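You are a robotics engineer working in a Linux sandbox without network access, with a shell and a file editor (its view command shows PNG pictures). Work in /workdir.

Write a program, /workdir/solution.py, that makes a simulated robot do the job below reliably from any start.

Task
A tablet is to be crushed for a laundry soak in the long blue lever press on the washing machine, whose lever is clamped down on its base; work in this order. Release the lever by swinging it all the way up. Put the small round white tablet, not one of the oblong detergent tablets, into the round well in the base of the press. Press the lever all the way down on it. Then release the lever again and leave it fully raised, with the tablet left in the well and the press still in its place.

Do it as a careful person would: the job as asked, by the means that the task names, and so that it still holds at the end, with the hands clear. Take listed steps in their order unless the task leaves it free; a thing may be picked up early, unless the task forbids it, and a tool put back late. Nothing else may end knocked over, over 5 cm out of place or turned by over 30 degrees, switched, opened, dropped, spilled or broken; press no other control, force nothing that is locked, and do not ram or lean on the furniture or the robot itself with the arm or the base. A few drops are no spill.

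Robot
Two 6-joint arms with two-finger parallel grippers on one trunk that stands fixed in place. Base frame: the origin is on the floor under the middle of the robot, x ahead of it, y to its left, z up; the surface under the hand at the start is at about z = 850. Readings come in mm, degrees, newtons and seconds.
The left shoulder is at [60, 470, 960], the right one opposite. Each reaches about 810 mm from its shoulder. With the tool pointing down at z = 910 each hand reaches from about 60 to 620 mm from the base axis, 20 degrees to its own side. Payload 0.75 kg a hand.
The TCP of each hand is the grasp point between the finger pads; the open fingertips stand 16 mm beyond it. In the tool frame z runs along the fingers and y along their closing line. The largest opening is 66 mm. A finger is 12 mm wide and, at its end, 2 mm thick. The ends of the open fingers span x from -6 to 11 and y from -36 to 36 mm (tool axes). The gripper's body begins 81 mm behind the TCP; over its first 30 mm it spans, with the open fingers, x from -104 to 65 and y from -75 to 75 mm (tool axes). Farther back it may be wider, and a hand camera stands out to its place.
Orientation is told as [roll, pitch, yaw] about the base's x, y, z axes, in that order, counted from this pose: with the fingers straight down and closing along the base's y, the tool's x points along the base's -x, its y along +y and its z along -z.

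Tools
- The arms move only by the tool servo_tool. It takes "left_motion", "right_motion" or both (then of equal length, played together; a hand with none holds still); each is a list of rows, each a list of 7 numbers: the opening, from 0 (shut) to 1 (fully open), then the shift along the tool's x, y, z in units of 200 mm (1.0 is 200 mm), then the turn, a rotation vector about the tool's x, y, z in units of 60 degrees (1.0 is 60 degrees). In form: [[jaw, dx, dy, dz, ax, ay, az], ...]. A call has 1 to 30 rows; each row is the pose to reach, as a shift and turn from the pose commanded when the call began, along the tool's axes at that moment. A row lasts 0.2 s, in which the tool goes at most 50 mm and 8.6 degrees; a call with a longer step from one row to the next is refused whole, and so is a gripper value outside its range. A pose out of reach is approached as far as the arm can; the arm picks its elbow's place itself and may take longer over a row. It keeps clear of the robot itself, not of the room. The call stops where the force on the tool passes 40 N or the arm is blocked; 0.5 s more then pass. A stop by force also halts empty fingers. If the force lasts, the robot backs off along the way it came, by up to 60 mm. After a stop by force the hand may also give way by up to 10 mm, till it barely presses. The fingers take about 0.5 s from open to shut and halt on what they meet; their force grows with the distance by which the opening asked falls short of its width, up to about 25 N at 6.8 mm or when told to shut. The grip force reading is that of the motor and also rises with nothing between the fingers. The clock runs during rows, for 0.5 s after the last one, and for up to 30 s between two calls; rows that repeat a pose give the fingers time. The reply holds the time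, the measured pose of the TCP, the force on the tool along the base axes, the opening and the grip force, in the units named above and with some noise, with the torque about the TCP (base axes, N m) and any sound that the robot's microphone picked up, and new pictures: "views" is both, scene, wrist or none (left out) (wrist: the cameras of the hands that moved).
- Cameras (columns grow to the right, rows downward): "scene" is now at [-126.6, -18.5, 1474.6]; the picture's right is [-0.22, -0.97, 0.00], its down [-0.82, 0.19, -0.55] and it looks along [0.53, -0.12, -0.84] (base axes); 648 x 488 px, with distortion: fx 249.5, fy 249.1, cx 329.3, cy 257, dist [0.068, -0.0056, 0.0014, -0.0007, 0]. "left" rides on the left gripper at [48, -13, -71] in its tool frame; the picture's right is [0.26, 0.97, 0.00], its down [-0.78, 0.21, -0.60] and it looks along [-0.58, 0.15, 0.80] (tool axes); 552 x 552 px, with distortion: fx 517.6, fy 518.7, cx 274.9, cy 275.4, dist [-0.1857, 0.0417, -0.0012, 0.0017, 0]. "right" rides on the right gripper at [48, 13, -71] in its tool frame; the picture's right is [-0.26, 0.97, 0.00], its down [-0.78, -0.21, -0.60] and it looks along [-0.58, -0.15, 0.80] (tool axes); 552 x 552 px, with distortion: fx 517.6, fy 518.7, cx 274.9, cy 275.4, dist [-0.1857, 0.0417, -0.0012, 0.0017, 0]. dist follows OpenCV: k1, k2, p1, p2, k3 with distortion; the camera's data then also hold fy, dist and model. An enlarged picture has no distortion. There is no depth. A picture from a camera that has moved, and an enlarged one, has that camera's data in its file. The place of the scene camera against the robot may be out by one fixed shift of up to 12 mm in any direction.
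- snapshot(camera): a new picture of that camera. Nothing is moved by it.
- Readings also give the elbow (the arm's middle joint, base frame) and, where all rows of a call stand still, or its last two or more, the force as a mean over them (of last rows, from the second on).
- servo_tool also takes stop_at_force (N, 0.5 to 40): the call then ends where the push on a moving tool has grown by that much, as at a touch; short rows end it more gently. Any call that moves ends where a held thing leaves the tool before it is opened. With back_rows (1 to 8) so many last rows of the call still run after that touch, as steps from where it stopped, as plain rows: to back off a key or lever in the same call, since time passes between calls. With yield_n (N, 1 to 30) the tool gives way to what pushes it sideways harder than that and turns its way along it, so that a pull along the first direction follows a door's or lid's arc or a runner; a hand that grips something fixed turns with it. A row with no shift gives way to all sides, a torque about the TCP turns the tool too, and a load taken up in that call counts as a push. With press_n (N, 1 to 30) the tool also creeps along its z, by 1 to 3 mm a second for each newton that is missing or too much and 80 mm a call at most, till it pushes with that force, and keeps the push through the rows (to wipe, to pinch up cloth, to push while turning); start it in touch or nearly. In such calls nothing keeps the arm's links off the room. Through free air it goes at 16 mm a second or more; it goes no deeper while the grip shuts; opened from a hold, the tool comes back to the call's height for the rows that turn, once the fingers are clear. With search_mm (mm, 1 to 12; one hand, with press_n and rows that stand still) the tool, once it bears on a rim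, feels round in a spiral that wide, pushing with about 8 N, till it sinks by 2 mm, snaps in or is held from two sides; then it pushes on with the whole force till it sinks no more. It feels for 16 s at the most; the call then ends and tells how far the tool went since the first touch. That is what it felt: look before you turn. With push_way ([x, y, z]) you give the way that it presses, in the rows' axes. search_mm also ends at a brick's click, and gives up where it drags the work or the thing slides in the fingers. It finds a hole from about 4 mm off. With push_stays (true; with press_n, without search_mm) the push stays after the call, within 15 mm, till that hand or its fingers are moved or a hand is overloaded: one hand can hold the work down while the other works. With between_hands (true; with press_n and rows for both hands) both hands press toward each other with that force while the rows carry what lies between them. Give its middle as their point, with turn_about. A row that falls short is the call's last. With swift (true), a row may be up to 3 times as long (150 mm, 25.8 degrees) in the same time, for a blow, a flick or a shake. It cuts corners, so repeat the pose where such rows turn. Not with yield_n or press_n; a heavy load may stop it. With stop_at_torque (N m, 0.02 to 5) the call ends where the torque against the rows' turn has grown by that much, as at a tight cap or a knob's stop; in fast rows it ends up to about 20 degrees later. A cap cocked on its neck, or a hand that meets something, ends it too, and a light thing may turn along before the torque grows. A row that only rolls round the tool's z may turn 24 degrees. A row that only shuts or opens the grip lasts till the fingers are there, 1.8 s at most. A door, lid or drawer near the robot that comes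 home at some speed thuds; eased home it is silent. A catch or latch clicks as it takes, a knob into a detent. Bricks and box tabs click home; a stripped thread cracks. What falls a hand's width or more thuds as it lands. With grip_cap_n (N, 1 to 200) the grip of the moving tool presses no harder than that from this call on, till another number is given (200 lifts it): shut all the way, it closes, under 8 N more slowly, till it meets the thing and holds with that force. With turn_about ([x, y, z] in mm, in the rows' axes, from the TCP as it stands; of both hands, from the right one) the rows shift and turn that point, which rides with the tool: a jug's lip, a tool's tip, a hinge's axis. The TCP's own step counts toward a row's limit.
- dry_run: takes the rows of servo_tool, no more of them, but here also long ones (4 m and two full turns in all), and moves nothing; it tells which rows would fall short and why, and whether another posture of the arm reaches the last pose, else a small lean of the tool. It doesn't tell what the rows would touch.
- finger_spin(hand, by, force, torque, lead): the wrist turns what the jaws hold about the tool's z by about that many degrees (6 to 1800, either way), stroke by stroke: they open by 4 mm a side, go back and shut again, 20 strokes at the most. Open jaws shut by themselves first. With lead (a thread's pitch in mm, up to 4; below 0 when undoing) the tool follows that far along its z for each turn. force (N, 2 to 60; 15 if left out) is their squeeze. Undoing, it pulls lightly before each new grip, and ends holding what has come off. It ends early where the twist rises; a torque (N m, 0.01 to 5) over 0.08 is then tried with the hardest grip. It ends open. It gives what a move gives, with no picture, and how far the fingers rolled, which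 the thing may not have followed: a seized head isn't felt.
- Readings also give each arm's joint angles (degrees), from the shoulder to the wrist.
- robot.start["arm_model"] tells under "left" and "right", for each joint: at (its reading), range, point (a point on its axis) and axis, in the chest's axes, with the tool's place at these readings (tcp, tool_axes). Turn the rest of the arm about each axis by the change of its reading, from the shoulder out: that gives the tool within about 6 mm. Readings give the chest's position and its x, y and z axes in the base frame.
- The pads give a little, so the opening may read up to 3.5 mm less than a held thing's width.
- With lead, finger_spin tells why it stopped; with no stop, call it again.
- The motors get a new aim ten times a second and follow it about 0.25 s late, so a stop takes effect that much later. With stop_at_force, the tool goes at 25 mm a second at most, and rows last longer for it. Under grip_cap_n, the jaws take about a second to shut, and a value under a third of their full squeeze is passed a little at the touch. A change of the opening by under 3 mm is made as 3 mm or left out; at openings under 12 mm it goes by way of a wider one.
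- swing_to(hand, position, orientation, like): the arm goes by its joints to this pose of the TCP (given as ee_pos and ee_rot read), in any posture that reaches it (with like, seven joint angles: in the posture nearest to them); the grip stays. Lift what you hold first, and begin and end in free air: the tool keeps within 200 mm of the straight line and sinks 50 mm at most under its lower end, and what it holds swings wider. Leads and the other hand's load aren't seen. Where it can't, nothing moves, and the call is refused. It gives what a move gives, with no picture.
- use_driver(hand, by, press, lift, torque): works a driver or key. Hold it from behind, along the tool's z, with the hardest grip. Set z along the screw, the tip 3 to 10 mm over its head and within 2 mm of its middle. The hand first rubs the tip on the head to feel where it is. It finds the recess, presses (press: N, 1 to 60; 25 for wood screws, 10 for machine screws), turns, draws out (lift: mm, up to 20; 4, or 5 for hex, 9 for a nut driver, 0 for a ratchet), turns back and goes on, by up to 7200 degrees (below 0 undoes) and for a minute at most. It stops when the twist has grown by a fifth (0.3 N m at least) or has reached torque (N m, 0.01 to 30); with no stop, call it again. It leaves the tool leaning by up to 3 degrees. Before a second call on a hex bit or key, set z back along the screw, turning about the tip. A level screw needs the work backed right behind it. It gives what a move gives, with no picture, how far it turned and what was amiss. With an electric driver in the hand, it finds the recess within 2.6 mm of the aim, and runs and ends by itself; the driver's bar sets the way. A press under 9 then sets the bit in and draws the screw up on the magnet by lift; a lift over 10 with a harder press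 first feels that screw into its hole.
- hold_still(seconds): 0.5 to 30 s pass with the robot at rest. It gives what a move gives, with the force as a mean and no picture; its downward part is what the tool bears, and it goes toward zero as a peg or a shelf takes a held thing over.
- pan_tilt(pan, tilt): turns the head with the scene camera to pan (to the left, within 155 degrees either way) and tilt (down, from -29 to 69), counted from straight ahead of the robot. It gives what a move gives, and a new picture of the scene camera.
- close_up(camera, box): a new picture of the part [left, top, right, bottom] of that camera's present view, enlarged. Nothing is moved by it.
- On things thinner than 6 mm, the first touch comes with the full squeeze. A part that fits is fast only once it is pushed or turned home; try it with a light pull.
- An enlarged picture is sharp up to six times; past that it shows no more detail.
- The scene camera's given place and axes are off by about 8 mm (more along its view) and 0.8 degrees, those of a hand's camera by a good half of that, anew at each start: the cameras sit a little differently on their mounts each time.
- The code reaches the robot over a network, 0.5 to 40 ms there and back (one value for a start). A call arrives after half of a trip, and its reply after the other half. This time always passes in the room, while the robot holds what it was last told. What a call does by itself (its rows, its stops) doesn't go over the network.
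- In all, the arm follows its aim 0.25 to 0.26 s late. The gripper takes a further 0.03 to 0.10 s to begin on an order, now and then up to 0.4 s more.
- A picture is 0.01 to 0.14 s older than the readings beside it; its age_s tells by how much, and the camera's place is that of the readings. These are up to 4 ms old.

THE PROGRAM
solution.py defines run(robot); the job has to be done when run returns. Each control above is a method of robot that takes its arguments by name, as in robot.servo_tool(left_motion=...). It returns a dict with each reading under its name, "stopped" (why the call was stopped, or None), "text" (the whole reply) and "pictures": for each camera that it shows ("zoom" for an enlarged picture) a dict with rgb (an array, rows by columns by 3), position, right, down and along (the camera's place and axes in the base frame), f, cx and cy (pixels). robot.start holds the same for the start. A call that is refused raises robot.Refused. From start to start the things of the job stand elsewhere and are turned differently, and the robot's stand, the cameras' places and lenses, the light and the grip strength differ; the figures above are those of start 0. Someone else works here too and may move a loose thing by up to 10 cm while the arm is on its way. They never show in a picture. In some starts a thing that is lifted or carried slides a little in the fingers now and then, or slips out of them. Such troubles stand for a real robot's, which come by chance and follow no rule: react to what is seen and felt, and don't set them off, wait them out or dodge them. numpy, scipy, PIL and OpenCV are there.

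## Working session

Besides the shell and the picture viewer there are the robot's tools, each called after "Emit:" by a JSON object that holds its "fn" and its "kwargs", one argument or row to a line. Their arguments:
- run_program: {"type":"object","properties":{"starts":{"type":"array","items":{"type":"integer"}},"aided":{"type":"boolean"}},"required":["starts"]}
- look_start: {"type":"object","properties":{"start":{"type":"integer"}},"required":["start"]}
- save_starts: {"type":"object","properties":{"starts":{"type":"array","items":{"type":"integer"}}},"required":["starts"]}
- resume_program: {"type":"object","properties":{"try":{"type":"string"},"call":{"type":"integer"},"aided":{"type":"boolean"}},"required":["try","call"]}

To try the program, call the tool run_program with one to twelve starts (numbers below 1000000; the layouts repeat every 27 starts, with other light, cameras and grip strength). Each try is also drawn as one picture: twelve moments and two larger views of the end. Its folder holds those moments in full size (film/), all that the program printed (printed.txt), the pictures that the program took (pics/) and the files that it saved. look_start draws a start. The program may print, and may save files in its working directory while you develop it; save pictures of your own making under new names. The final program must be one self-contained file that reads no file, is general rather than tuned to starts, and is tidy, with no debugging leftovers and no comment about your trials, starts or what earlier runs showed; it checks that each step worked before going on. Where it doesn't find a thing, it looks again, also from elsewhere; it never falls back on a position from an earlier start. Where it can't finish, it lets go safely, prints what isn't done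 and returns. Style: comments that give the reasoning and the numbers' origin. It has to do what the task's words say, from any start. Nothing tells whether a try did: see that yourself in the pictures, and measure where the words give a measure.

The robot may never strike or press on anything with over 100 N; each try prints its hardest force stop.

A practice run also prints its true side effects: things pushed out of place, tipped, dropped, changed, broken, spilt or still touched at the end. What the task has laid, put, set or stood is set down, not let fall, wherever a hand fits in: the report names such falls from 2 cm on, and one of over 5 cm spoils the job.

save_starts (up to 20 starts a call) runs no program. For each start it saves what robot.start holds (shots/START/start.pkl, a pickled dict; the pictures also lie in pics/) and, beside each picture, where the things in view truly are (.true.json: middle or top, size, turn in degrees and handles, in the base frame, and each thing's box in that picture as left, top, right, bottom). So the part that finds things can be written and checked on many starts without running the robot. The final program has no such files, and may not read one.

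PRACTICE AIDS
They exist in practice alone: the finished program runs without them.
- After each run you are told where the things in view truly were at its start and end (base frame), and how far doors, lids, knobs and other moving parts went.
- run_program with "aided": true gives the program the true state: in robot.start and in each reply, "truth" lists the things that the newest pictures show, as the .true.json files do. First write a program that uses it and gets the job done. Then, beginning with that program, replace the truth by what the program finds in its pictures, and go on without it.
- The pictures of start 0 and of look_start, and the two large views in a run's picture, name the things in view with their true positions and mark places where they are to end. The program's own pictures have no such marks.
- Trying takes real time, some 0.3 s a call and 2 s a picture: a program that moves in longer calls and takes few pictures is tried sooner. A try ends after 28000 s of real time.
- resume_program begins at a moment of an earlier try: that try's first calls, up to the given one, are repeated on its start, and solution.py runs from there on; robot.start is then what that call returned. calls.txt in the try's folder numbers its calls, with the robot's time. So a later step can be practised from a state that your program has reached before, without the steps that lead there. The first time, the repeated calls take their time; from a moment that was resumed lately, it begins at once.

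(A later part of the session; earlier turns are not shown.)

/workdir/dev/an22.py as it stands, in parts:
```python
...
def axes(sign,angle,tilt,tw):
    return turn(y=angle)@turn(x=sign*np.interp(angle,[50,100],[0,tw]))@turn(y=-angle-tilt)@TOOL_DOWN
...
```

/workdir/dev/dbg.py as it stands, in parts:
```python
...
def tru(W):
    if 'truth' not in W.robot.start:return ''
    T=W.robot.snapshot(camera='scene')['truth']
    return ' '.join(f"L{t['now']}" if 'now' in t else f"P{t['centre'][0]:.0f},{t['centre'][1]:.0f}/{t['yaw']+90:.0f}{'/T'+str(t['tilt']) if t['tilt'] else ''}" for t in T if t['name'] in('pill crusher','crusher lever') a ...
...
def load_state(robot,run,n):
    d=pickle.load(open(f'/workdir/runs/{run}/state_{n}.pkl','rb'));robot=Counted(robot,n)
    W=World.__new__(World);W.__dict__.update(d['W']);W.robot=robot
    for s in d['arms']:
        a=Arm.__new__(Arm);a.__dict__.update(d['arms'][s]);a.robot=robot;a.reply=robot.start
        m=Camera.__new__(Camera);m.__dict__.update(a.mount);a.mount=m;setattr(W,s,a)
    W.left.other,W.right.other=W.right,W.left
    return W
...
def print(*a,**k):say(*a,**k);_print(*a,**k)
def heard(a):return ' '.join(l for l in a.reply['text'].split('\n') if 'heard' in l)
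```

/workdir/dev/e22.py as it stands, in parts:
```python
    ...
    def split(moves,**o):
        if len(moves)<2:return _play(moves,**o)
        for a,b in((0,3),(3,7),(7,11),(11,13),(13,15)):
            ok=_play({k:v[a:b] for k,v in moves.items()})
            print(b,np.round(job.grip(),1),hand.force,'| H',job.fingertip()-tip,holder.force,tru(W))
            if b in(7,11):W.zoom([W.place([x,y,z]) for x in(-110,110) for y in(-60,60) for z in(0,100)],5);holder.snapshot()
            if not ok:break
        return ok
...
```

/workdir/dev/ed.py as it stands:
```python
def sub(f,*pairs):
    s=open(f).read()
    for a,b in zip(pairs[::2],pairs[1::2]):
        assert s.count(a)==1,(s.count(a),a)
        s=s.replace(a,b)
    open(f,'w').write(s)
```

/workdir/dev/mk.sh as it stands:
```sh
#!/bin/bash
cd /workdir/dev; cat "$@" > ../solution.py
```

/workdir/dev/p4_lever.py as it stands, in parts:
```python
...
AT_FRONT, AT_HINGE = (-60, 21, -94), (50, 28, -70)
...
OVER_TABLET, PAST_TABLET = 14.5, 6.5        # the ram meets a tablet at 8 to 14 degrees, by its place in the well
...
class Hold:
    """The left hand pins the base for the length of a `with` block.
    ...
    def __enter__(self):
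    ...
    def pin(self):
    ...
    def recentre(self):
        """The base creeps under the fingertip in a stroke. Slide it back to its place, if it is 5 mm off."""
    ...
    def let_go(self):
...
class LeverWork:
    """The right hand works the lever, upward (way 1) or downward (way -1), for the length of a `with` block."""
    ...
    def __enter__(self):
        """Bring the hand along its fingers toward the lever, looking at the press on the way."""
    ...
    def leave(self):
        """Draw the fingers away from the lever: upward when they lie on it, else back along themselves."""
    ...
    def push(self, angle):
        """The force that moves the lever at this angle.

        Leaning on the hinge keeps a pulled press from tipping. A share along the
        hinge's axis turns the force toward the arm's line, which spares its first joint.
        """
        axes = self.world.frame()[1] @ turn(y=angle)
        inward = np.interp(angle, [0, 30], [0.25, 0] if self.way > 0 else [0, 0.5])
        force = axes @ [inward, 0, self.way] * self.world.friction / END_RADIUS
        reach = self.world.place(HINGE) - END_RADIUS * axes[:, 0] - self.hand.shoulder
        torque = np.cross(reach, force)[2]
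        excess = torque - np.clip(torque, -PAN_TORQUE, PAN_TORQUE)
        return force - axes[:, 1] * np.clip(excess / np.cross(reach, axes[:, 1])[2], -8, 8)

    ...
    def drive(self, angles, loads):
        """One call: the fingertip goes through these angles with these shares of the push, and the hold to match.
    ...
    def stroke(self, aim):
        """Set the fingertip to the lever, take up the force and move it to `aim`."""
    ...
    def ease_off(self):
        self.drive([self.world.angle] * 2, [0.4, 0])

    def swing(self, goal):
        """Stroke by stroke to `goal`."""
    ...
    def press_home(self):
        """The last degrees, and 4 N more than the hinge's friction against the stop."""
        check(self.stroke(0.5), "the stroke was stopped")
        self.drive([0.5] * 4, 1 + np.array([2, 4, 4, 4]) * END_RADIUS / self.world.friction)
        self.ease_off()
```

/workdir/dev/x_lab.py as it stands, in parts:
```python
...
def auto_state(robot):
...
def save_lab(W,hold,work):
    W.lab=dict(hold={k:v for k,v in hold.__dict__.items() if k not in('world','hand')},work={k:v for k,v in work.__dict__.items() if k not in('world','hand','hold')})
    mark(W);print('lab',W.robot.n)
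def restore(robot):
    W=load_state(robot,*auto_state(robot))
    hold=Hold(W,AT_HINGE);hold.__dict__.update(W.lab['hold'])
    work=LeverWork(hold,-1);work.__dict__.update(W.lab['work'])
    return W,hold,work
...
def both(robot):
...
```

Emit:
{"fn": "resume_program", "kwargs": {
  "try": "137_start39",
  "call": 111,
  "aided": true
}}

```text
start 39: the program ran to its end; ended at 260 s after 145 calls; force stops 0; side effects: none; picture: runs/153_start39/film.png
truly, at the start (base frame, mm): crusher lever middle [471.0, 0.0, 885.0], turned to 0.0 degrees (shut -100.0, open 0.0); tablet middle [464.0, -120.0, 879.0], turned 90.0 degrees; pill crusher top [504.0, 0.0, 863.0], turned -90.0 degrees; gall soap bar middle [464.0, -120.0, 863.0], turned 90.0 degrees; button middle [484.0, 100.0, 852.0], turned 90.0 degrees; pill crusher middle [474.0, 0.0, 872.0], turned -90.0 degrees; washing machine program dial middle [299.0, -65.0, 776.0], turned to -0.0 degrees (shut 0.0, open 315.0); sponge middle [500.0, -280.0, 866.0]; washing machine soap drawer middle [390.0, 116.0, 770.0], slid to 0.0 (shut 0.0, open 200.0); washing machine power button middle [307.0, -220.0, 760.0], slid to -0.0 (shut 0.0, open 2.0); tumble dryer start button middle [287.0, 305.0, 760.0], slid to -0.0 (shut 0.0, open 2.0); washing machine start button middle [307.0, -325.0, 760.0], slid to -0.0 (shut 0.0, open 2.0)
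truly, at the end (base frame, mm): crusher lever middle [477.0, 1.0, 900.0], turned to -10.2 degrees (shut -100.0, open 0.0); tablet middle [-24700.0, 40800.0, -99997.0], turned 96.0 degrees; pill crusher top [508.0, 2.0, 863.0], turned -88.0 degrees; pill crusher middle [478.0, 1.0, 872.0], turned -88.0 degrees; gall soap bar middle [465.0, -117.0, 863.0], turned 90.0 degrees; button middle [484.0, 100.0, 852.0], turned 90.0 degrees; dosing cup middle [634.0, 140.0, 880.0], turned 90.0 degrees; washing machine program dial middle [299.0, -65.0, 776.0], turned to -0.0 degrees (shut 0.0, open 315.0); washing machine soap drawer middle [390.0, 116.0, 770.0], slid to 0.0 (shut 0.0, open 200.0); cleaning cloth middle [468.0, 402.0, 853.0], its own corners [[579.0, 288.0, 854.0], [584.0, 505.0, 853.0], [364.0, 512.0, 854.0], [359.0, 294.0, 853.0]], 100% lying open; washing machine power button middle [307.0, -220.0, 760.0], slid to -0.0 (shut 0.0, open 2.0); laundry liquid bottle middle [734.0, 20.0, 959.0], turned -90.0 degrees; bottle cap middle [734.0, 20.0, 1063.0], turned -90.0 degrees; sponge middle [500.0, -280.0, 866.0]; tumble dryer start button middle [287.0, 305.0, 760.0], slid to -0.0 (shut 0.0, open 2.0); face cloth middle [728.0, 402.0, 853.0], its own corners [[827.0, 298.0, 853.0], [833.0, 496.0, 854.0], [634.0, 502.0, 854.0], [628.0, 305.0, 854.0]], 100% lying open
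truly, parts that move: crusher lever turns from -100 (shut) to 0 (open) degrees: 0 at the start, -100 to 0 on the way, -10.2 at the end; washing machine program dial turns from 0 (shut) to 315 (open) degrees: -0 at the start, -0 to -0 on the way, -0 at the end; washing machine soap drawer slides from 0 (shut) to 200 (open) mm: 0 at the start, 0 to 0 on the way, 0 at the end; washing machine power button slides from 0 (shut) to 2 (open) mm: -0 at the start, -0 to -0 on the way, -0 at the end; tumble dryer start button slides from 0 (shut) to 2 (open) mm: -0 at the start, -0 to -0 on the way, -0 at the end; washing machine start button slides from 0 (shut) to 2 (open) mm: -0 at the start, -0 to -0 on the way, -0 at the end; tumble dryer power button slides from 0 (shut) to 2 (open) mm: -0 at the start, -0 to -0 on the way, -0 at the end; washer tap turns from 0 (shut) to 90 (open) degrees: 90 at the start, 90 to 90 on the way, 90 at the end
f1500 free -0.70 [-1.39, -1.05, -0.77, -0.67, -0.91, -0.7, -0.28, -0.51, -0.78] (-11.5, 'T31,-1/0') L-11.5 P480,1/2
lab 213
e0.6 x0.64 10.09 (-9.5, 'T31,-1/8') | (-10.5, 'T30,-2/6') | (-10.5, 'T30,-2/6') L-10.5 P479,1/2
e0.9 x0.99 9.70 (-9.1, 'T30,-1/6') | (-10.2, 'T30,-1/3') | (-10.2, 'POWDER') L-10.2 P478,1/2
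```

```bash
cd /workdir; tail -n 22 runs/152_start44/log.txt | cut -c1-120 | head -12; grep -n -A14 '^>21' runs/152_start44/log.txt | cut -c1-120 | head -30; tail -n 26 runs/153_start39/log.txt | cut -c1-120
```

```text
>18.3 felt 14.87 f2405 H[-0.   0.1  0. ] F8,11 L-20.4 P347,-50/-2 
>17.3 felt 14.12 f2405 H[-0.1  0.1  0.1] F8,10 L-20.4 P341,-49/-2 
>16.3 felt 12.98 f2405 H[-0.  -0.   0.1] F8,9 L-20.4 P331,-49/-2 
>15.3 felt 11.86 f2405 H[-0.1  0.1  0.1] F8,9 L-20.4 P321,-49/-3 
>14.3 felt 11.15 f2405 H[-0.   0.1  0.2] F8,8 L-20.4 P317,-49/-3/T4 
>13.3 felt 9.84 f2405 H[0.1 0.  0.2] F7,9 L-20.3 P305,-48/-4/T6 
>12.3 felt 9.83 f2405 H[-0.1 -0.   0.1] F11,8 L-20.3 P305,-47/-4/T5 
>11.3 felt 9.91 f2405 H[-0.   0.1  0.1] F12,9 L-20.3 P305,-47/-4/T5 
>10.3 felt 9.92 f2405 H[0.  0.1 0.1] F14,8 L-20.3 P305,-46/-4/T4 
>9.3 felt 9.86 f2405 H[-0.1 -0.   0.2] F15,8 L-20.2 P305,-46/-5/T4 
>8.3 felt 9.90 f2405 H[-0.2  0.2  0. ] F18,7 L-20.2 P304,-45/-5/T3 
>7.3 felt 9.91 f2405 H[-0.  -0.   0.1] F18,7 L-20.2 P305,-45/-6/T2 
14:>21.0 felt 21.30 f2348 H[-0.  -0.  -0.1] F15,30 L-20.7 P403,-52/-2 
15->22.3 felt 19.15 f2405 H[-0.1  0.2  0. ] F9,12 L-20.5 P386,-51/-2 
16:>21.3 felt 17.56 f2405 H[-0.1  0.1 -0. ] F8,12 L-20.5 P371,-51/-2 
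17->20.3 felt 17.46 f2405 H[-0.1  0.1  0.1] F8,12 L-20.5 P371,-51/-2 
18->19.3 felt 15.39 f2405 H[-0.2  0.1 -0. ] F6,11 L-20.4 P353,-50/-2 
19->18.3 felt 14.87 f2405 H[-0.   0.1  0. ] F8,11 L-20.4 P347,-50/-2 
20->17.3 felt 14.12 f2405 H[-0.1  0.1  0.1] F8,10 L-20.4 P341,-49/-2 
21->16.3 felt 12.98 f2405 H[-0.  -0.   0.1] F8,9 L-20.4 P331,-49/-2 
22->15.3 felt 11.86 f2405 H[-0.1  0.1  0.1] F8,9 L-20.4 P321,-49/-3 
23->14.3 felt 11.15 f2405 H[-0.   0.1  0.2] F8,8 L-20.4 P317,-49/-3/T4 
24->13.3 felt 9.84 f2405 H[0.1 0.  0.2] F7,9 L-20.3 P305,-48/-4/T6 
25->12.3 felt 9.83 f2405 H[-0.1 -0.   0.1] F11,8 L-20.3 P305,-47/-4/T5 
26->11.3 felt 9.91 f2405 H[-0.   0.1  0.1] F12,9 L-20.3 P305,-47/-4/T5 
27->10.3 felt 9.92 f2405 H[0.  0.1 0.1] F14,8 L-20.3 P305,-46/-4/T4 
28->9.3 felt 9.86 f2405 H[-0.1 -0.   0.2] F15,8 L-20.2 P305,-46/-5/T4 
29->8.3 felt 9.90 f2405 H[-0.2  0.2  0. ] F18,7 L-20.2 P304,-45/-5/T3 
30->7.3 felt 9.91 f2405 H[-0.  -0.   0.1] F18,7 L-20.2 P305,-45/-6/T2 
>18.9 felt 18.10 f1500 H[-0.1  0.1  0.1] F8,14 L-17.7 P480,1/2 
>17.9 felt 17.20 f1500 H[-0.   0.1  0.1] F8,12 L-16.7 P480,1/2 
>16.9 felt 15.97 f1500 H[0.3 0.2 0.1] F10,11 L-15.5 P480,1/2 
>15.9 felt 15.18 f1500 H[-0.1  0.1  0.1] F9,11 L-14.7 P480,1/2 
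>14.9 felt 14.59 f1500 H[-0.   0.   0.1] F13,11 L-14.1 P480,1/2 
>13.9 felt 13.36 f1500 H[-0.1  0.1  0.2] F14,11 L-12.8 P480,1/2 
>12.9 felt 12.09 f1500 H[-0.   0.1  0.1] F15,10 L-11.5 P480,1/2 
f1500 free -0.70 [-1.39, -1.05, -0.77, -0.67, -0.91, -0.7, -0.28, -0.51, -0.78] (-11.5, 'T31,-1/0') L-11.5 P480,1/2
[213] lab 213
>12.5 felt 12.04 f1500 H[-0.2 -0.3  0.2] F17,10 L-11.4 P480,1/2 
>12.1 felt 11.20 f1500 H[-0.1  0.   0.1] F7,9 L-10.6 P480,1/2 
>11.7 felt 10.90 f1500 H[-0.   0.   0.2] F11,9 L-10.2 P480,1/2 
>11.3 felt 10.78 f1500 H[-0.   0.1  0.1] F15,9 L-10.1 P480,1/2 
>10.9 felt 10.17 f1500 H[ 0.1  0.1 -0. ] F7,8 L-9.6 P479,0/2 
>10.5 felt 10.15 f1500 H[-0.   0.   0.1] F10,8 L-9.6 P479,0/2 
>10.1 felt 10.09 f1500 H[-0.   0.1  0.1] F11,8 L-9.5 P479,0/2 
e0.6 x0.64 10.09 (-9.5, 'T31,-1/8') | (-10.5, 'T30,-2/6') | (-10.5, 'T30,-2/6') L-10.5 P479,1/2
>11.8 felt 10.99 f1500 H[-0.1  0.   0.2] F7,5 L-10.4 P479,1/2 
>11.4 felt 10.70 f1500 H[-0.   0.   0.2] F10,7 L-10.2 P479,1/2 
>11.0 felt 10.58 f1500 H[-0.1 -0.1 -0.1] F8,7 L-10.0 P479,1/2 
>10.6 felt 10.41 f1500 H[-0.   0.   0.1] F10,7 L-9.8 P479,1/2 
>10.2 felt 10.15 f1500 H[0.  0.1 0.2] F14,6 L-9.6 P479,1/2 
>9.8 felt 9.90 f1500 H[-0.  -0.   0.1] F7,6 L-9.3 P479,1/2 
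>9.6 felt 9.72 f1500 H[-0.   0.   0.1] F9,5 L-9.2 P479,1/2 
>9.4 felt 9.70 f1500 H[-0.   0.   0.3] F8,6 L-9.1 P479,1/2 
e0.9 x0.99 9.70 (-9.1, 'T30,-1/6') | (-10.2, 'T30,-1/3') | (-10.2, 'POWDER') L-10.2 P478,1/2
```

View /workdir/runs/153_start39/film.png

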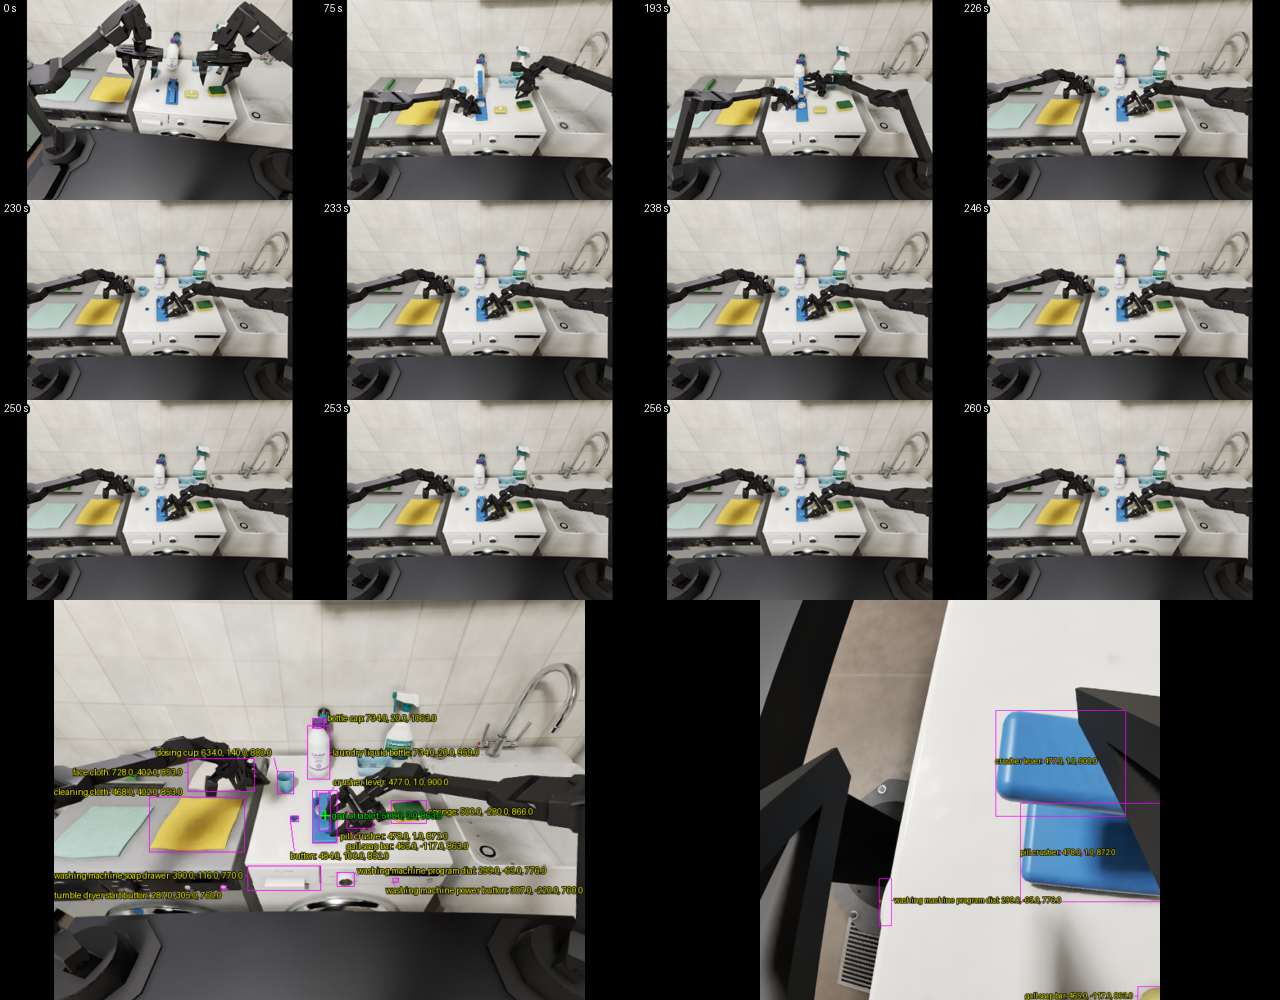

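```bash
cd /workdir/dev; cat > x_cr.py <<'E'

def short(W):
    l,t=both(W.robot);return f'{-l}{t}'
def press_to(W,work,e,step=.4):
    aim=W.aim
    while W.angle-aim-W.free<e and W.angle>7:
        aim-=min(e-(W.angle-aim-W.free)+.1,step);work.drive([aim]*2,[1,1])
    W.aim=aim
    return f'x{W.angle-aim-W.free:.2f} {short(W)}'
def poll(W,times=(.5,.5,1,1,2)):
    s=''
    for t in times:
        W.robot.hold_still(seconds=t);r=short(W);s+=' '+r
        if 'POW' in r or 'BRO' in r:break
    return s
def lift(W,work):
    a=W.angle;work.drive([a+5,a+5],[0,0]);return ' | '+short(W)
def again(W,work):
    a=W.angle;work.drive([a+2,a],[0,0]);W.aim=a-W.free+1;work.drive([W.aim]*5,[.2,.5,.8,1,1])
def over(s):return 'POW' in s or 'BRO' in s
E
cat > e90.py <<'E'

def run(robot):
    W,hold,work=restore(robot)
    for e in (.3,.3,.6,.6,.6,.6,1.2,1.2):
        s=f'e{e} '+press_to(W,work,e)+' held'+poll(W,(4,))+lift(W,work)+poll(W)
        print(s)
        if over(s):break
        again(W,work)
E
./mk.sh p1_geo.py p2_arm.py p3_press.py p4_lever.py p5_tablet.py dbg.py h55.py x_pulse.py x_lab.py x_cr.py e90.py
```

```text
(no output)
```

Emit:
{"fn": "resume_program", "kwargs": {
  "try": "153_start39",
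  "call": 213,
  "aided": true
}}

```text
start 39: the program ran to its end; ended at 290 s after 81 calls; force stops 0; side effects: none; picture: runs/154_start39/film.png
truly, at the start (base frame, mm): crusher lever middle [471.0, 0.0, 885.0], turned to 0.0 degrees (shut -100.0, open 0.0); tablet middle [464.0, -120.0, 879.0], turned 90.0 degrees; pill crusher top [504.0, 0.0, 863.0], turned -90.0 degrees; gall soap bar middle [464.0, -120.0, 863.0], turned 90.0 degrees; button middle [484.0, 100.0, 852.0], turned 90.0 degrees; pill crusher middle [474.0, 0.0, 872.0], turned -90.0 degrees; washing machine program dial middle [299.0, -65.0, 776.0], turned to -0.0 degrees (shut 0.0, open 315.0); sponge middle [500.0, -280.0, 866.0]; washing machine soap drawer middle [390.0, 116.0, 770.0], slid to 0.0 (shut 0.0, open 200.0); washing machine power button middle [307.0, -220.0, 760.0], slid to -0.0 (shut 0.0, open 2.0); tumble dryer start button middle [287.0, 305.0, 760.0], slid to -0.0 (shut 0.0, open 2.0); washing machine start button middle [307.0, -325.0, 760.0], slid to -0.0 (shut 0.0, open 2.0)
truly, at the end (base frame, mm): crusher lever middle [477.0, 1.0, 900.0], turned to -9.8 degrees (shut -100.0, open 0.0); pill crusher middle [479.0, 1.0, 872.0], turned -88.0 degrees; gall soap bar middle [465.0, -117.0, 863.0], turned 90.0 degrees; button middle [484.0, 100.0, 852.0], turned 90.0 degrees; dosing cup middle [634.0, 140.0, 880.0], turned 90.0 degrees; washing machine program dial middle [299.0, -65.0, 776.0], turned to -0.0 degrees (shut 0.0, open 315.0); washing machine soap drawer middle [390.0, 116.0, 770.0], slid to 0.0 (shut 0.0, open 200.0); cleaning cloth middle [468.0, 402.0, 853.0], its own corners [[579.0, 288.0, 854.0], [584.0,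 505.0, 853.0], [364.0, 512.0, 854.0], [359.0, 294.0, 853.0]], 100% lying open; washing machine power button middle [307.0, -220.0, 760.0], slid to -0.0 (shut 0.0, open 2.0); laundry liquid bottle middle [734.0, 20.0, 959.0], turned -90.0 degrees; bottle cap middle [734.0, 20.0, 1063.0], turned -90.0 degrees; sponge middle [500.0, -280.0, 866.0]; tumble dryer start button middle [287.0, 305.0, 760.0], slid to -0.0 (shut 0.0, open 2.0); face cloth middle [728.0, 402.0, 853.0], its own corners [[827.0, 298.0, 853.0], [833.0, 496.0, 854.0], [634.0, 502.0, 854.0], [628.0, 305.0, 854.0]], 100% lying open; washing machine start button middle [307.0, -325.0, 760.0], slid to -0.0 (shut 0.0, open 2.0); washer tap middle [833.0, 0.0, 1020.0], turned to 90.0 degrees (shut 0.0, open 90.0)
truly, parts that move: crusher lever turns from -100 (shut) to 0 (open) degrees: 0 at the start, -100 to 0 on the way, -9.8 at the end; washing machine program dial turns from 0 (shut) to 315 (open) degrees: -0 at the start, -0 to -0 on the way, -0 at the end; washing machine soap drawer slides from 0 (shut) to 200 (open) mm: 0 at the start, 0 to 0 on the way, 0 at the end; washing machine power button slides from 0 (shut) to 2 (open) mm: -0 at the start, -0 to -0 on the way, -0 at the end; tumble dryer start button slides from 0 (shut) to 2 (open) mm: -0 at the start, -0 to -0 on the way, -0 at the end; washing machine start button slides from 0 (shut) to 2 (open) mm: -0 at the start, -0 to -0 on the way, -0 at the end; washer tap turns from 0 (shut) to 90 (open) degrees: 90 at the start, 90 to 90 on the way, 90 at the end; spray bottle trigger turns from 0 (shut) to 20 (open) degrees: -0 at the start, -0 to -0 on the way, -0 at the end
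e0.3 x0.39 9.8T31,-1/9 held 9.6T30,-2/9 | 10.5T30,-1/5 10.5T30,-1/5 10.5T30,-1/5 10.5T30,-1/5 10.5T30,-1/5 10.5T30,-1/5
e0.3 x0.35 10.1T29,-1/10 held 9.9T30,-1/10 | 10.4T30,-1/4 10.4T30,-1/4 10.4T30,-1/4 10.4T30,-1/4 10.4T30,-1/4 10.4T30,-1/4
e0.6 x0.67 9.0T29,-1/7 held 8.9T29,-1/6 | 9.8T28,-1/3 9.8POWDER
```

```bash
cd /workdir/dev; cat > e91.py <<'E'

def run(robot):
    W,hold,work=restore(robot)
    print('free',press_to(W,work,.3),lift(W,work))
    hold.pin()
    for P in (30,10):
        W.pinning=P
        again(W,work);print('pinned',P,[press_to(W,work,e) for e in(.3,.6,.9)],lift(W,work),tru(W))
    hold.let_go();s=poll(W);print(s)
    if over(s):return
    again(W,work);print('free',[press_to(W,work,e) for e in(.3,.6,.9)],lift(W,work),poll(W))
E
./mk.sh p1_geo.py p2_arm.py p3_press.py p4_lever.py p5_tablet.py dbg.py h55.py x_pulse.py x_lab.py x_cr.py e91.py
```

```text
(no output)
```

Emit:
{"fn": "resume_program", "kwargs": {
  "try": "153_start39",
  "call": 213,
  "aided": true
}}

```text
start 39: the program ran to its end; ended at 308 s after 172 calls; force stops 0; side effects: none; picture: runs/155_start39/film.png
truly, at the start (base frame, mm): crusher lever middle [471.0, 0.0, 885.0], turned to 0.0 degrees (shut -100.0, open 0.0); tablet middle [464.0, -120.0, 879.0], turned 90.0 degrees; pill crusher top [504.0, 0.0, 863.0], turned -90.0 degrees; gall soap bar middle [464.0, -120.0, 863.0], turned 90.0 degrees; button middle [484.0, 100.0, 852.0], turned 90.0 degrees; pill crusher middle [474.0, 0.0, 872.0], turned -90.0 degrees; washing machine program dial middle [299.0, -65.0, 776.0], turned to -0.0 degrees (shut 0.0, open 315.0); sponge middle [500.0, -280.0, 866.0]; washing machine soap drawer middle [390.0, 116.0, 770.0], slid to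 0.0 (shut 0.0, open 200.0); washing machine power button middle [307.0, -220.0, 760.0], slid to -0.0 (shut 0.0, open 2.0); tumble dryer start button middle [287.0, 305.0, 760.0], slid to -0.0 (shut 0.0, open 2.0); washing machine start button middle [307.0, -325.0, 760.0], slid to -0.0 (shut 0.0, open 2.0)
truly, at the end (base frame, mm): crusher lever middle [478.0, 1.0, 900.0], turned to -10.0 degrees (shut -100.0, open 0.0); pill crusher top [509.0, 1.0, 863.0], turned -89.0 degrees; pill crusher middle [479.0, 1.0, 872.0], turned -89.0 degrees; button middle [484.0, 100.0, 852.0], turned 90.0 degrees; gall soap bar middle [465.0, -117.0, 863.0], turned 90.0 degrees; dosing cup middle [634.0, 140.0, 880.0], turned 90.0 degrees; washing machine program dial middle [299.0, -65.0, 776.0], turned to -0.0 degrees (shut 0.0, open 315.0); washing machine soap drawer middle [390.0, 116.0, 770.0], slid to 0.0 (shut 0.0, open 200.0); cleaning cloth middle [468.0, 402.0, 853.0], its own corners [[579.0, 288.0, 854.0], [584.0, 505.0, 853.0], [364.0, 512.0, 854.0], [359.0, 294.0, 853.0]], 100% lying open; washing machine power button middle [307.0, -220.0, 760.0], slid to -0.0 (shut 0.0, open 2.0); laundry liquid bottle middle [734.0, 20.0, 959.0], turned -90.0 degrees; bottle cap middle [734.0, 20.0, 1063.0], turned -90.0 degrees; sponge middle [500.0, -280.0, 866.0]; tumble dryer start button middle [287.0, 305.0, 760.0], slid to -0.0 (shut 0.0, open 2.0); face cloth middle [728.0, 402.0, 853.0], its own corners [[827.0, 298.0, 853.0], [833.0, 496.0, 854.0], [634.0, 502.0, 854.0], [628.0, 305.0, 854.0]], 100% lying open; washing machine start button middle [307.0, -325.0, 760.0], slid to -0.0 (shut 0.0, open 2.0)
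truly, parts that move: crusher lever turns from -100 (shut) to 0 (open) degrees: 0 at the start, -11.5 to 0 on the way, -10 at the end; washing machine program dial turns from 0 (shut) to 315 (open) degrees: -0 at the start, -0 to -0 on the way, -0 at the end; washing machine soap drawer slides from 0 (shut) to 200 (open) mm: 0 at the start, 0 to 0 on the way, 0 at the end; washing machine power button slides from 0 (shut) to 2 (open) mm: -0 at the start, -0 to -0 on the way, -0 at the end; tumble dryer start button slides from 0 (shut) to 2 (open) mm: -0 at the start, -0 to -0 on the way, -0 at the end; washing machine start button slides from 0 (shut) to 2 (open) mm: -0 at the start, -0 to -0 on the way, -0 at the end; washer tap turns from 0 (shut) to 90 (open) degrees: 90 at the start, 90 to 90 on the way, 90 at the end
free x0.39 9.8T?  | 10.6T?
pinned 30 ['x0.38 10.2T?', 'x0.60 10.2T?', 'x0.98 10.1T?']  | 10.4T? L-10.4 P481,-1/1
pinned 10 ['x0.36 10.1T?', 'x0.63 10.0T?', 'x0.95 9.9T?']  | 10.3T? L-10.3 P481,-1/1
 10.2T? 10.2T? 10.2T? 10.2T? 10.2T?
free ['x0.34 9.8T?', 'x0.66 9.0T?', 'x0.92 8.9T?']  | 10.0T?  10.0T? 10.0T? 10.0T? 10.0T? 10.0T?
```

```bash
cd /workdir/dev; cat > e92.py <<'E'

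def run(robot):
    W=load_state(robot,*auto_state(robot));W.presses=0;W.pinning=30.
    W.friction=getattr(W,'friction',3000)
    hold=Hold(W,AT_HINGE).__enter__();work=LeverWork(hold,-1).__enter__()
    work.swing(21);hold.recentre()
    aim=W.angle+1;work.stroke(aim);tr=[]
    while W.angle>OVER_TABLET:
        aim-=1;work.drive([aim]*2,[1,1]);tr.append(W.angle-aim)
    W.free=np.median(tr[-4:]);work.ease_off();hold.let_go()
    print(f'f{W.friction:.0f} free {W.free:.2f}',np.round(tr,2).tolist(),short(W),tru(W))
    save_lab(W,hold,work)
    for e in (.6,1,1.5,2):
        again(W,work)
        s=f'e{e} '+press_to(W,work,e)+' '+tru(W)+lift(W,work)+poll(W,(1,2))
        print(s)
        if over(s):break
    again(W,work);print('go',press_to(W,work,.6),tru(W))
    work.press_home();print(tru(W))
    work.leave()
E
python - <<'P'
from ed import sub
sub('p4_lever.py','''        return force - axes[:, 1] * np.clip(excess / np.cross(reach, axes[:, 1])[2], -8, 8)''','''        return force - axes[:, 1] * np.clip(excess / np.cross(reach, axes[:, 1])[2], -8, 8) * (self.way > 0)''')
P
./mk.sh p1_geo.py p2_arm.py p3_press.py p4_lever.py p5_tablet.py dbg.py h55.py x_pulse.py x_lab.py x_cr.py e92.py
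```

```text
(no output)
```

Emit:
{"fn": "resume_program", "kwargs": {
  "try": "147_start44",
  "call": 137,
  "aided": true
}}

```text
start 44: the program ran to its end; ended at 326 s after 222 calls; force stops 0; side effects: none; picture: runs/156_start44/film.png
truly, at the start (base frame, mm): crusher lever middle [397.0, -50.0, 885.0], turned to 0.0 degrees (shut -100.0, open 0.0); tablet middle [390.0, -170.0, 879.0], turned 90.0 degrees; pill crusher top [430.0, -50.0, 863.0], turned -90.0 degrees; gall soap bar middle [390.0, -170.0, 863.0], turned 90.0 degrees; pill crusher middle [400.0, -50.0, 872.0], turned -90.0 degrees; cleaning cloth middle [468.0, 352.0, 853.0], its own corners [[579.0, 238.0, 854.0], [584.0, 455.0, 853.0], [364.0, 462.0, 854.0], [359.0, 244.0, 853.0]], 100% lying open; face cloth middle [438.0, 632.0, 853.0], its own corners [[537.0, 528.0, 853.0], [543.0, 725.0, 853.0], [344.0, 732.0, 853.0], [338.0, 535.0, 853.0]], 100% lying open; tumble dryer program dial middle [279.0, 515.0, 776.0], turned to -0.0 degrees (shut 0.0, open 315.0); washing machine program dial middle [299.0, -115.0, 776.0], turned to -0.0 degrees (shut 0.0, open 315.0); sponge middle [500.0, -330.0, 866.0]; button middle [410.0, 50.0, 852.0], turned 90.0 degrees; bottle cap middle [660.0, -30.0, 1063.0], turned -90.0 degrees; washing machine power button middle [307.0, -270.0, 760.0], slid to -0.0 (shut 0.0, open 2.0); washing machine start button middle [307.0, -375.0, 760.0], slid to -0.0 (shut 0.0, open 2.0); laundry liquid bottle middle [660.0, -30.0, 959.0], turned -90.0 degrees
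truly, at the end (base frame, mm): crusher lever middle [399.0, -49.0, 898.0], turned to -8.5 degrees (shut -100.0, open 0.0); tablet middle [-24700.0, 40750.0, -99997.0], turned 98.0 degrees; pill crusher top [431.0, -51.0, 863.0], turned -93.0 degrees; button middle [410.0, 50.0, 852.0], turned 90.0 degrees; pill crusher middle [401.0, -49.0, 872.0], turned -93.0 degrees; dosing cup middle [560.0, 90.0, 880.0], turned 90.0 degrees; gall soap bar middle [391.0, -169.0, 863.0], turned 90.0 degrees; washing machine program dial middle [299.0, -115.0, 776.0], turned to -0.0 degrees (shut 0.0, open 315.0); washing machine soap drawer middle [390.0, 66.0, 770.0], slid to 0.0 (shut 0.0, open 200.0); cleaning cloth middle [468.0, 352.0, 853.0], its own corners [[579.0, 238.0, 854.0], [584.0, 455.0, 853.0], [364.0, 462.0, 854.0], [359.0, 244.0, 853.0]], 100% lying open; laundry liquid bottle middle [660.0, -30.0, 959.0], turned -90.0 degrees; bottle cap middle [660.0, -30.0, 1063.0], turned -90.0 degrees; sponge middle [500.0, -330.0, 866.0]; face cloth middle [728.0, 352.0, 853.0], its own corners [[827.0, 248.0, 853.0], [833.0, 446.0, 854.0], [634.0, 452.0, 854.0], [628.0, 255.0, 854.0]], 100% lying open; washer tap middle [833.0, -50.0, 1020.0], turned to 90.0 degrees (shut 0.0, open 90.0)
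truly, parts that move: crusher lever turns from -100 (shut) to 0 (open) degrees: 0 at the start, -100 to 0 on the way, -8.5 at the end; tumble dryer program dial turns from 0 (shut) to 315 (open) degrees: -0 at the start, -0 to -0 on the way, -0 at the end; washing machine program dial turns from 0 (shut) to 315 (open) degrees: -0 at the start, -0 to -0 on the way, -0 at the end; washing machine power button slides from 0 (shut) to 2 (open) mm: -0 at the start, -0 to -0 on the way, -0 at the end; washing machine start button slides from 0 (shut) to 2 (open) mm: -0 at the start, -0 to -0 on the way, -0 at the end; washing machine soap drawer slides from 0 (shut) to 200 (open) mm: 0 at the start, 0 to 0 on the way, 0 at the end; washer tap turns from 0 (shut) to 90 (open) degrees: 90 at the start, 90 to 90 on the way, 90 at the end; spray bottle trigger turns from 0 (shut) to 20 (open) degrees: -0 at the start, -0 to -0 on the way, -0 at the end
f2279 free -0.07 [-0.45, -0.04, 0.12, -0.44, -0.05, -0.09, 0.17, -0.34] 13.3T30,1/0 L-13.3 P403,-52/-2
lab 222
e0.6 x0.65 9.2T30,1/7 L-9.2 P402,-52/-2 | 10.1T30,0/6 10.1T30,0/6 10.1T30,0/6
e1 x1.06 9.0T29,0/7 L-9.0 P401,-51/-2 | 10.1T29,0/3 10.1T29,0/3 10.1T29,0/3
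e1.5 x1.56 8.5T29,2/5 L-8.5 P401,-51/-3 | 9.9T28,1/2 9.9T28,1/2 9.9T28,1/2
e2 x2.06 7.7T28,0/5 L-7.7 P401,-50/-3 | 9.6T27,0/2 9.6T27,0/2 9.6T27,0/2
go x0.67 9.4T27,0/9 L-9.4 P401,-50/-3
L-8.5 P401,-49/-3
```

```bash
cd /workdir; ls runs/138_start53/state*; tail -n 45 runs/156_start44/log.txt | cut -c1-110
```

```text
runs/138_start53/state_123.pkl
runs/138_start53/state_14.pkl
runs/138_start53/state_162.pkl
runs/138_start53/state_328.pkl
>12.2 felt 12.01 f2279 H[-0.1  0.1  0.1] F12,10 L-10.9 P403,-52/-2 
>11.8 felt 11.61 f2279 H[-0.   0.1  0.1] F10,10 L-10.5 P403,-52/-2 
>11.4 felt 11.21 f2279 H[-0.1  0.1  0.1] F12,10 L-10.1 P403,-52/-2 
>11.0 felt 10.79 f2279 H[ 0.  -0.4 -0. ] F12,10 L-9.7 P403,-52/-2 
>10.6 felt 10.65 f2279 H[-0.1  0.1  0.1] F10,9 L-9.6 P403,-52/-2 
>10.2 felt 10.56 f2279 H[-0.  -0.   0.1] F12,9 L-9.4 P403,-52/-2 
>9.9 felt 10.43 f2279 H[-0.   0.1  0.1] F12,9 L-9.3 P402,-52/-2 
>9.8 felt 10.38 f2279 H[-0.1 -0.   0.1] F12,8 L-9.2 P402,-52/-2 
e0.6 x0.65 9.2T30,1/7 L-9.2 P402,-52/-2 | 10.1T30,0/6 10.1T30,0/6 10.1T30,0/6
>11.4 felt 11.02 f2279 H[-0.   0.1  0.2] F12,7 L-10.0 P401,-51/-2 
>11.0 felt 10.98 f2279 H[-0.1 -0.   0.1] F11,6 L-9.9 P401,-51/-2 
>10.6 felt 10.62 f2279 H[0. 0. 0.] F12,7 L-9.5 P401,-51/-2 
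>10.2 felt 10.29 f2279 H[-0.  -0.   0.1] F13,6 L-9.2 P401,-51/-2 
>9.8 felt 10.26 f2279 H[0.1 0.1 0.5] F14,6 L-9.2 P401,-51/-2 
>9.4 felt 10.20 f2279 H[-0.  -0.   0.1] F15,5 L-9.1 P401,-51/-2 
>9.2 felt 10.16 f2279 H[-0.  -0.   0.1] F14,6 L-9.0 P401,-51/-2 
e1 x1.06 9.0T29,0/7 L-9.0 P401,-51/-2 | 10.1T29,0/3 10.1T29,0/3 10.1T29,0/3
>11.2 felt 11.09 f2279 H[ 0.  -0.   0.2] F11,5 L-10.0 P401,-51/-3 
>10.8 felt 10.63 f2279 H[-0.  -0.   0.1] F12,5 L-9.6 P401,-51/-3 
>10.4 felt 10.60 f2279 H[-0.  -0.   0.1] F14,5 L-9.5 P401,-51/-3 
>10.0 felt 10.23 f2279 H[-0.   0.1  0.1] F14,4 L-9.1 P401,-51/-3 
>9.6 felt 10.13 f2279 H[-0.  -0.   0.1] F14,4 L-9.0 P401,-51/-3 
>9.2 felt 10.08 f2279 H[-0.  -0.   0.1] F15,4 L-8.9 P401,-51/-3 
>8.8 felt 9.83 f2279 H[-0.1 -0.   0.1] F15,5 L-8.7 P401,-51/-3 
>8.4 felt 9.75 f2279 H[-0.  -0.   0.1] F16,4 L-8.6 P401,-51/-3 
>8.2 felt 9.72 f2279 H[-0.  -0.   0.1] F15,4 L-8.5 P401,-51/-3 
e1.5 x1.56 8.5T29,2/5 L-8.5 P401,-51/-3 | 9.9T28,1/2 9.9T28,1/2 9.9T28,1/2
>10.8 felt 10.81 f2279 H[-0.  -0.   0.1] F12,3 L-9.8 P401,-51/-3 
>10.4 felt 10.52 f2279 H[ 0.1 -0.2  0.1] F12,3 L-9.5 P401,-51/-3 
>10.0 felt 10.48 f2279 H[-0.  -0.   0.1] F13,3 L-9.4 P401,-51/-3 
>9.6 felt 10.13 f2279 H[0. 0. 0.] F12,3 L-9.0 P401,-51/-3 
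>9.2 felt 9.92 f2279 H[-0.  -0.   0.1] F14,2 L-8.8 P401,-51/-3 
>8.8 felt 9.88 f2279 H[-0.  -0.   0.1] F16,4 L-8.7 P401,-51/-3 
>8.4 felt 9.67 f2279 H[-0.  -0.   0.1] F16,2 L-8.6 P401,-50/-3 
>8.0 felt 9.56 f2279 H[-0.1 -0.  -0. ] F17,3 L-8.4 P401,-50/-3 
>7.6 felt 9.21 f2279 H[-0.  -0.   0.1] F16,2 L-8.0 P401,-50/-3 
>7.2 felt 8.97 f2279 H[ 0.   0.  -0.1] F15,3 L-7.8 P401,-50/-3 
>6.9 felt 8.93 f2279 H[-0.   0.1  0.1] F15,2 L-7.7 P401,-50/-3 
e2 x2.06 7.7T28,0/5 L-7.7 P401,-50/-3 | 9.6T27,0/2 9.6T27,0/2 9.6T27,0/2
>10.0 felt 10.47 f2279 H[-0.  -0.   0.1] F13,3 L-9.4 P401,-50/-3 
>9.8 felt 10.44 f2279 H[0. 0. 0.] F12,2 L-9.4 P401,-50/-3 
go x0.67 9.4T27,0/9 L-9.4 P401,-50/-3
>0.5 felt 7.30 f2279 H[-0.   0.1  0.1] F26,2 L-5.7 P402,-48/-4 
>0.5 felt 7.13 f2279 H[0. 0. 0.] F29,3 L-5.5 P402,-48/-4 
L-8.5 P401,-49/-3
```

```bash
cd /workdir/dev; cat > e93.py <<'E'

def run(robot):
    W,hold,work=restore(robot)
    again(W,work);aim=W.aim
    while aim>-8:
        aim-=1.5;ok=work.drive([aim]*2,[1,1])
        print(f'{aim:.1f} x{W.angle-aim-W.free:.1f} F{np.linalg.norm(W.right.force):.0f}',short(W),tru(W).split()[1],heard(W.right),end='; ')
        if not ok:break
    work.drive([W.angle]*2,[.4,0]);a=14;work.drive([a,a],[0,0]);print('|',poll(W,(1,2)))
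    W.angle=10;again(W,work);work.press_home();print(tru(W));work.leave()
E
./mk.sh p1_geo.py p2_arm.py p3_press.py p4_lever.py p5_tablet.py dbg.py h55.py x_pulse.py x_lab.py x_cr.py e93.py
```

```text
(no output)
```

Emit:
{"fn": "resume_program", "kwargs": {
  "try": "156_start44",
  "call": 222,
  "aided": true
}}

```text
start 44: the program crashed; ended at 260 s after 51 calls; force stops 0; side effects: crusher lever is still touched; picture: runs/157_start44/film.png
truly, at the start (base frame, mm): crusher lever middle [397.0, -50.0, 885.0], turned to 0.0 degrees (shut -100.0, open 0.0); tablet middle [390.0, -170.0, 879.0], turned 90.0 degrees; pill crusher top [430.0, -50.0, 863.0], turned -90.0 degrees; gall soap bar middle [390.0, -170.0, 863.0], turned 90.0 degrees; pill crusher middle [400.0, -50.0, 872.0], turned -90.0 degrees; cleaning cloth middle [468.0, 352.0, 853.0], its own corners [[579.0, 238.0, 854.0], [584.0, 455.0, 853.0], [364.0, 462.0, 854.0], [359.0, 244.0, 853.0]], 100% lying open; face cloth middle [438.0, 632.0, 853.0], its own corners [[537.0, 528.0, 853.0], [543.0, 725.0, 853.0], [344.0, 732.0, 853.0], [338.0, 535.0, 853.0]], 100% lying open; tumble dryer program dial middle [279.0, 515.0, 776.0], turned to -0.0 degrees (shut 0.0, open 315.0); washing machine program dial middle [299.0, -115.0, 776.0], turned to -0.0 degrees (shut 0.0, open 315.0); sponge middle [500.0, -330.0, 866.0]; button middle [410.0, 50.0, 852.0], turned 90.0 degrees; bottle cap middle [660.0, -30.0, 1063.0], turned -90.0 degrees; washing machine power button middle [307.0, -270.0, 760.0], slid to -0.0 (shut 0.0, open 2.0); washing machine start button middle [307.0, -375.0, 760.0], slid to -0.0 (shut 0.0, open 2.0); laundry liquid bottle middle [660.0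, -30.0, 959.0], turned -90.0 degrees
truly, at the end (base frame, mm): crusher lever middle [400.0, -48.0, 892.0], turned to -4.8 degrees (shut -100.0, open 0.0); pill crusher middle [402.0, -48.0, 872.0], turned -94.0 degrees; button middle [410.0, 50.0, 852.0], turned 90.0 degrees; washing machine program dial middle [299.0, -115.0, 776.0], turned to -0.0 degrees (shut 0.0, open 315.0); dosing cup middle [560.0, 90.0, 880.0], turned 90.0 degrees; gall soap bar middle [391.0, -169.0, 863.0], turned 90.0 degrees; washing machine soap drawer middle [390.0, 66.0, 770.0], slid to 0.0 (shut 0.0, open 200.0); cleaning cloth middle [468.0, 352.0, 853.0], its own corners [[579.0, 238.0, 854.0], [584.0, 455.0, 853.0], [364.0, 462.0, 854.0], [359.0, 244.0, 853.0]], 100% lying open; laundry liquid bottle middle [660.0, -30.0, 959.0], turned -90.0 degrees; bottle cap middle [660.0, -30.0, 1063.0], turned -90.0 degrees; sponge middle [500.0, -330.0, 866.0]; face cloth middle [728.0, 352.0, 853.0], its own corners [[827.0, 248.0, 853.0], [833.0, 446.0, 854.0], [634.0, 452.0, 854.0], [628.0, 255.0, 854.0]], 100% lying open; washer tap middle [833.0, -50.0, 1020.0], turned to 90.0 degrees (shut 0.0, open 90.0)
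truly, parts that move: crusher lever turns from -100 (shut) to 0 (open) degrees: 0 at the start, -100 to 0 on the way, -4.8 at the end; tumble dryer program dial turns from 0 (shut) to 315 (open) degrees: -0 at the start, -0 to -0 on the way, -0 at the end; washing machine program dial turns from 0 (shut) to 315 (open) degrees: -0 at the start, -0 to -0 on the way, -0 at the end; washing machine power button slides from 0 (shut) to 2 (open) mm: -0 at the start, -0 to -0 on the way, -0 at the end; washing machine start button slides from 0 (shut) to 2 (open) mm: -0 at the start, -0 to -0 on the way, -0 at the end; washing machine soap drawer slides from 0 (shut) to 200 (open) mm: 0 at the start, 0 to 0 on the way, 0 at the end; spray bottle trigger turns from 0 (shut) to 20 (open) degrees: -0 at the start, -0 to -0 on the way, -0 at the end; washer tap turns from 0 (shut) to 90 (open) degrees: 90 at the start, 90 to 90 on the way, 90 at the end
13.9 x-0.5 F11 12.4T30,1/0 P403,-52/-2 ; 12.4 x-0.3 F11 11.0T30,1/0 P403,-52/-2 ; 10.9 x-0.3 F12 9.5T30,1/8 P403,-52/-2 ; 9.4 x1.0 F16 9.2T30,1/7 P403,-52/-2 ; 7.9 x1.6 F16 8.2T30,1/5 P403,-52/-2 ; 6.4 x2.4 F17 7.5T29,2/5 P403,-51/-3 ; 4.9 x3.2 F19 6.7T28,1/5 P403,-51/-3 ; 3.4 x4.2 F20 6.2T21,3/5 P403,-51/-3 ; 1.9 x5.2 F22 5.5T22,2/5 P402,-50/-3 ; 0.4 x6.5 F25 5.3T22,4/5 P402,-49/-4 ; -1.1 x7.8 F28 4.9T22,3/5 P402,-48/-4 ; -2.6 x9.5 F28 4.8T22,3/5 P402,-48/-4 ; Traceback (most recent call last):
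  File "<frozen runpy>", line 203, in _run_module_as_main
  File "<frozen runpy>", line 88, in _run_code
  File "solution.py", line 1584, in run
    aim-=1.5;ok=work.drive([aim]*2,[1,1])
                ~~~~~~~~~~^^^^^^^^^^^^^^^
  File "solution.py", line 1011, in drive
    ahead = hand.pivot(self.aimed, self.tip, self.contact(angle, rot, gap=4 * (load == 0)), level)
  File "solution.py", line 262, in pivot
    check(np.linalg.norm(miss) < 3, "the lever is out of reach")
    ~~~~~^^^^^^^^^^^^^^^^^^^^^^^^^^^^^^^^^^^^^^^^^^^^^^^^^^^^^^^
  File "solution.py", line 28, in check
    raise Slip(complaint)
<run_path>.Slip: the lever is out of reach
```

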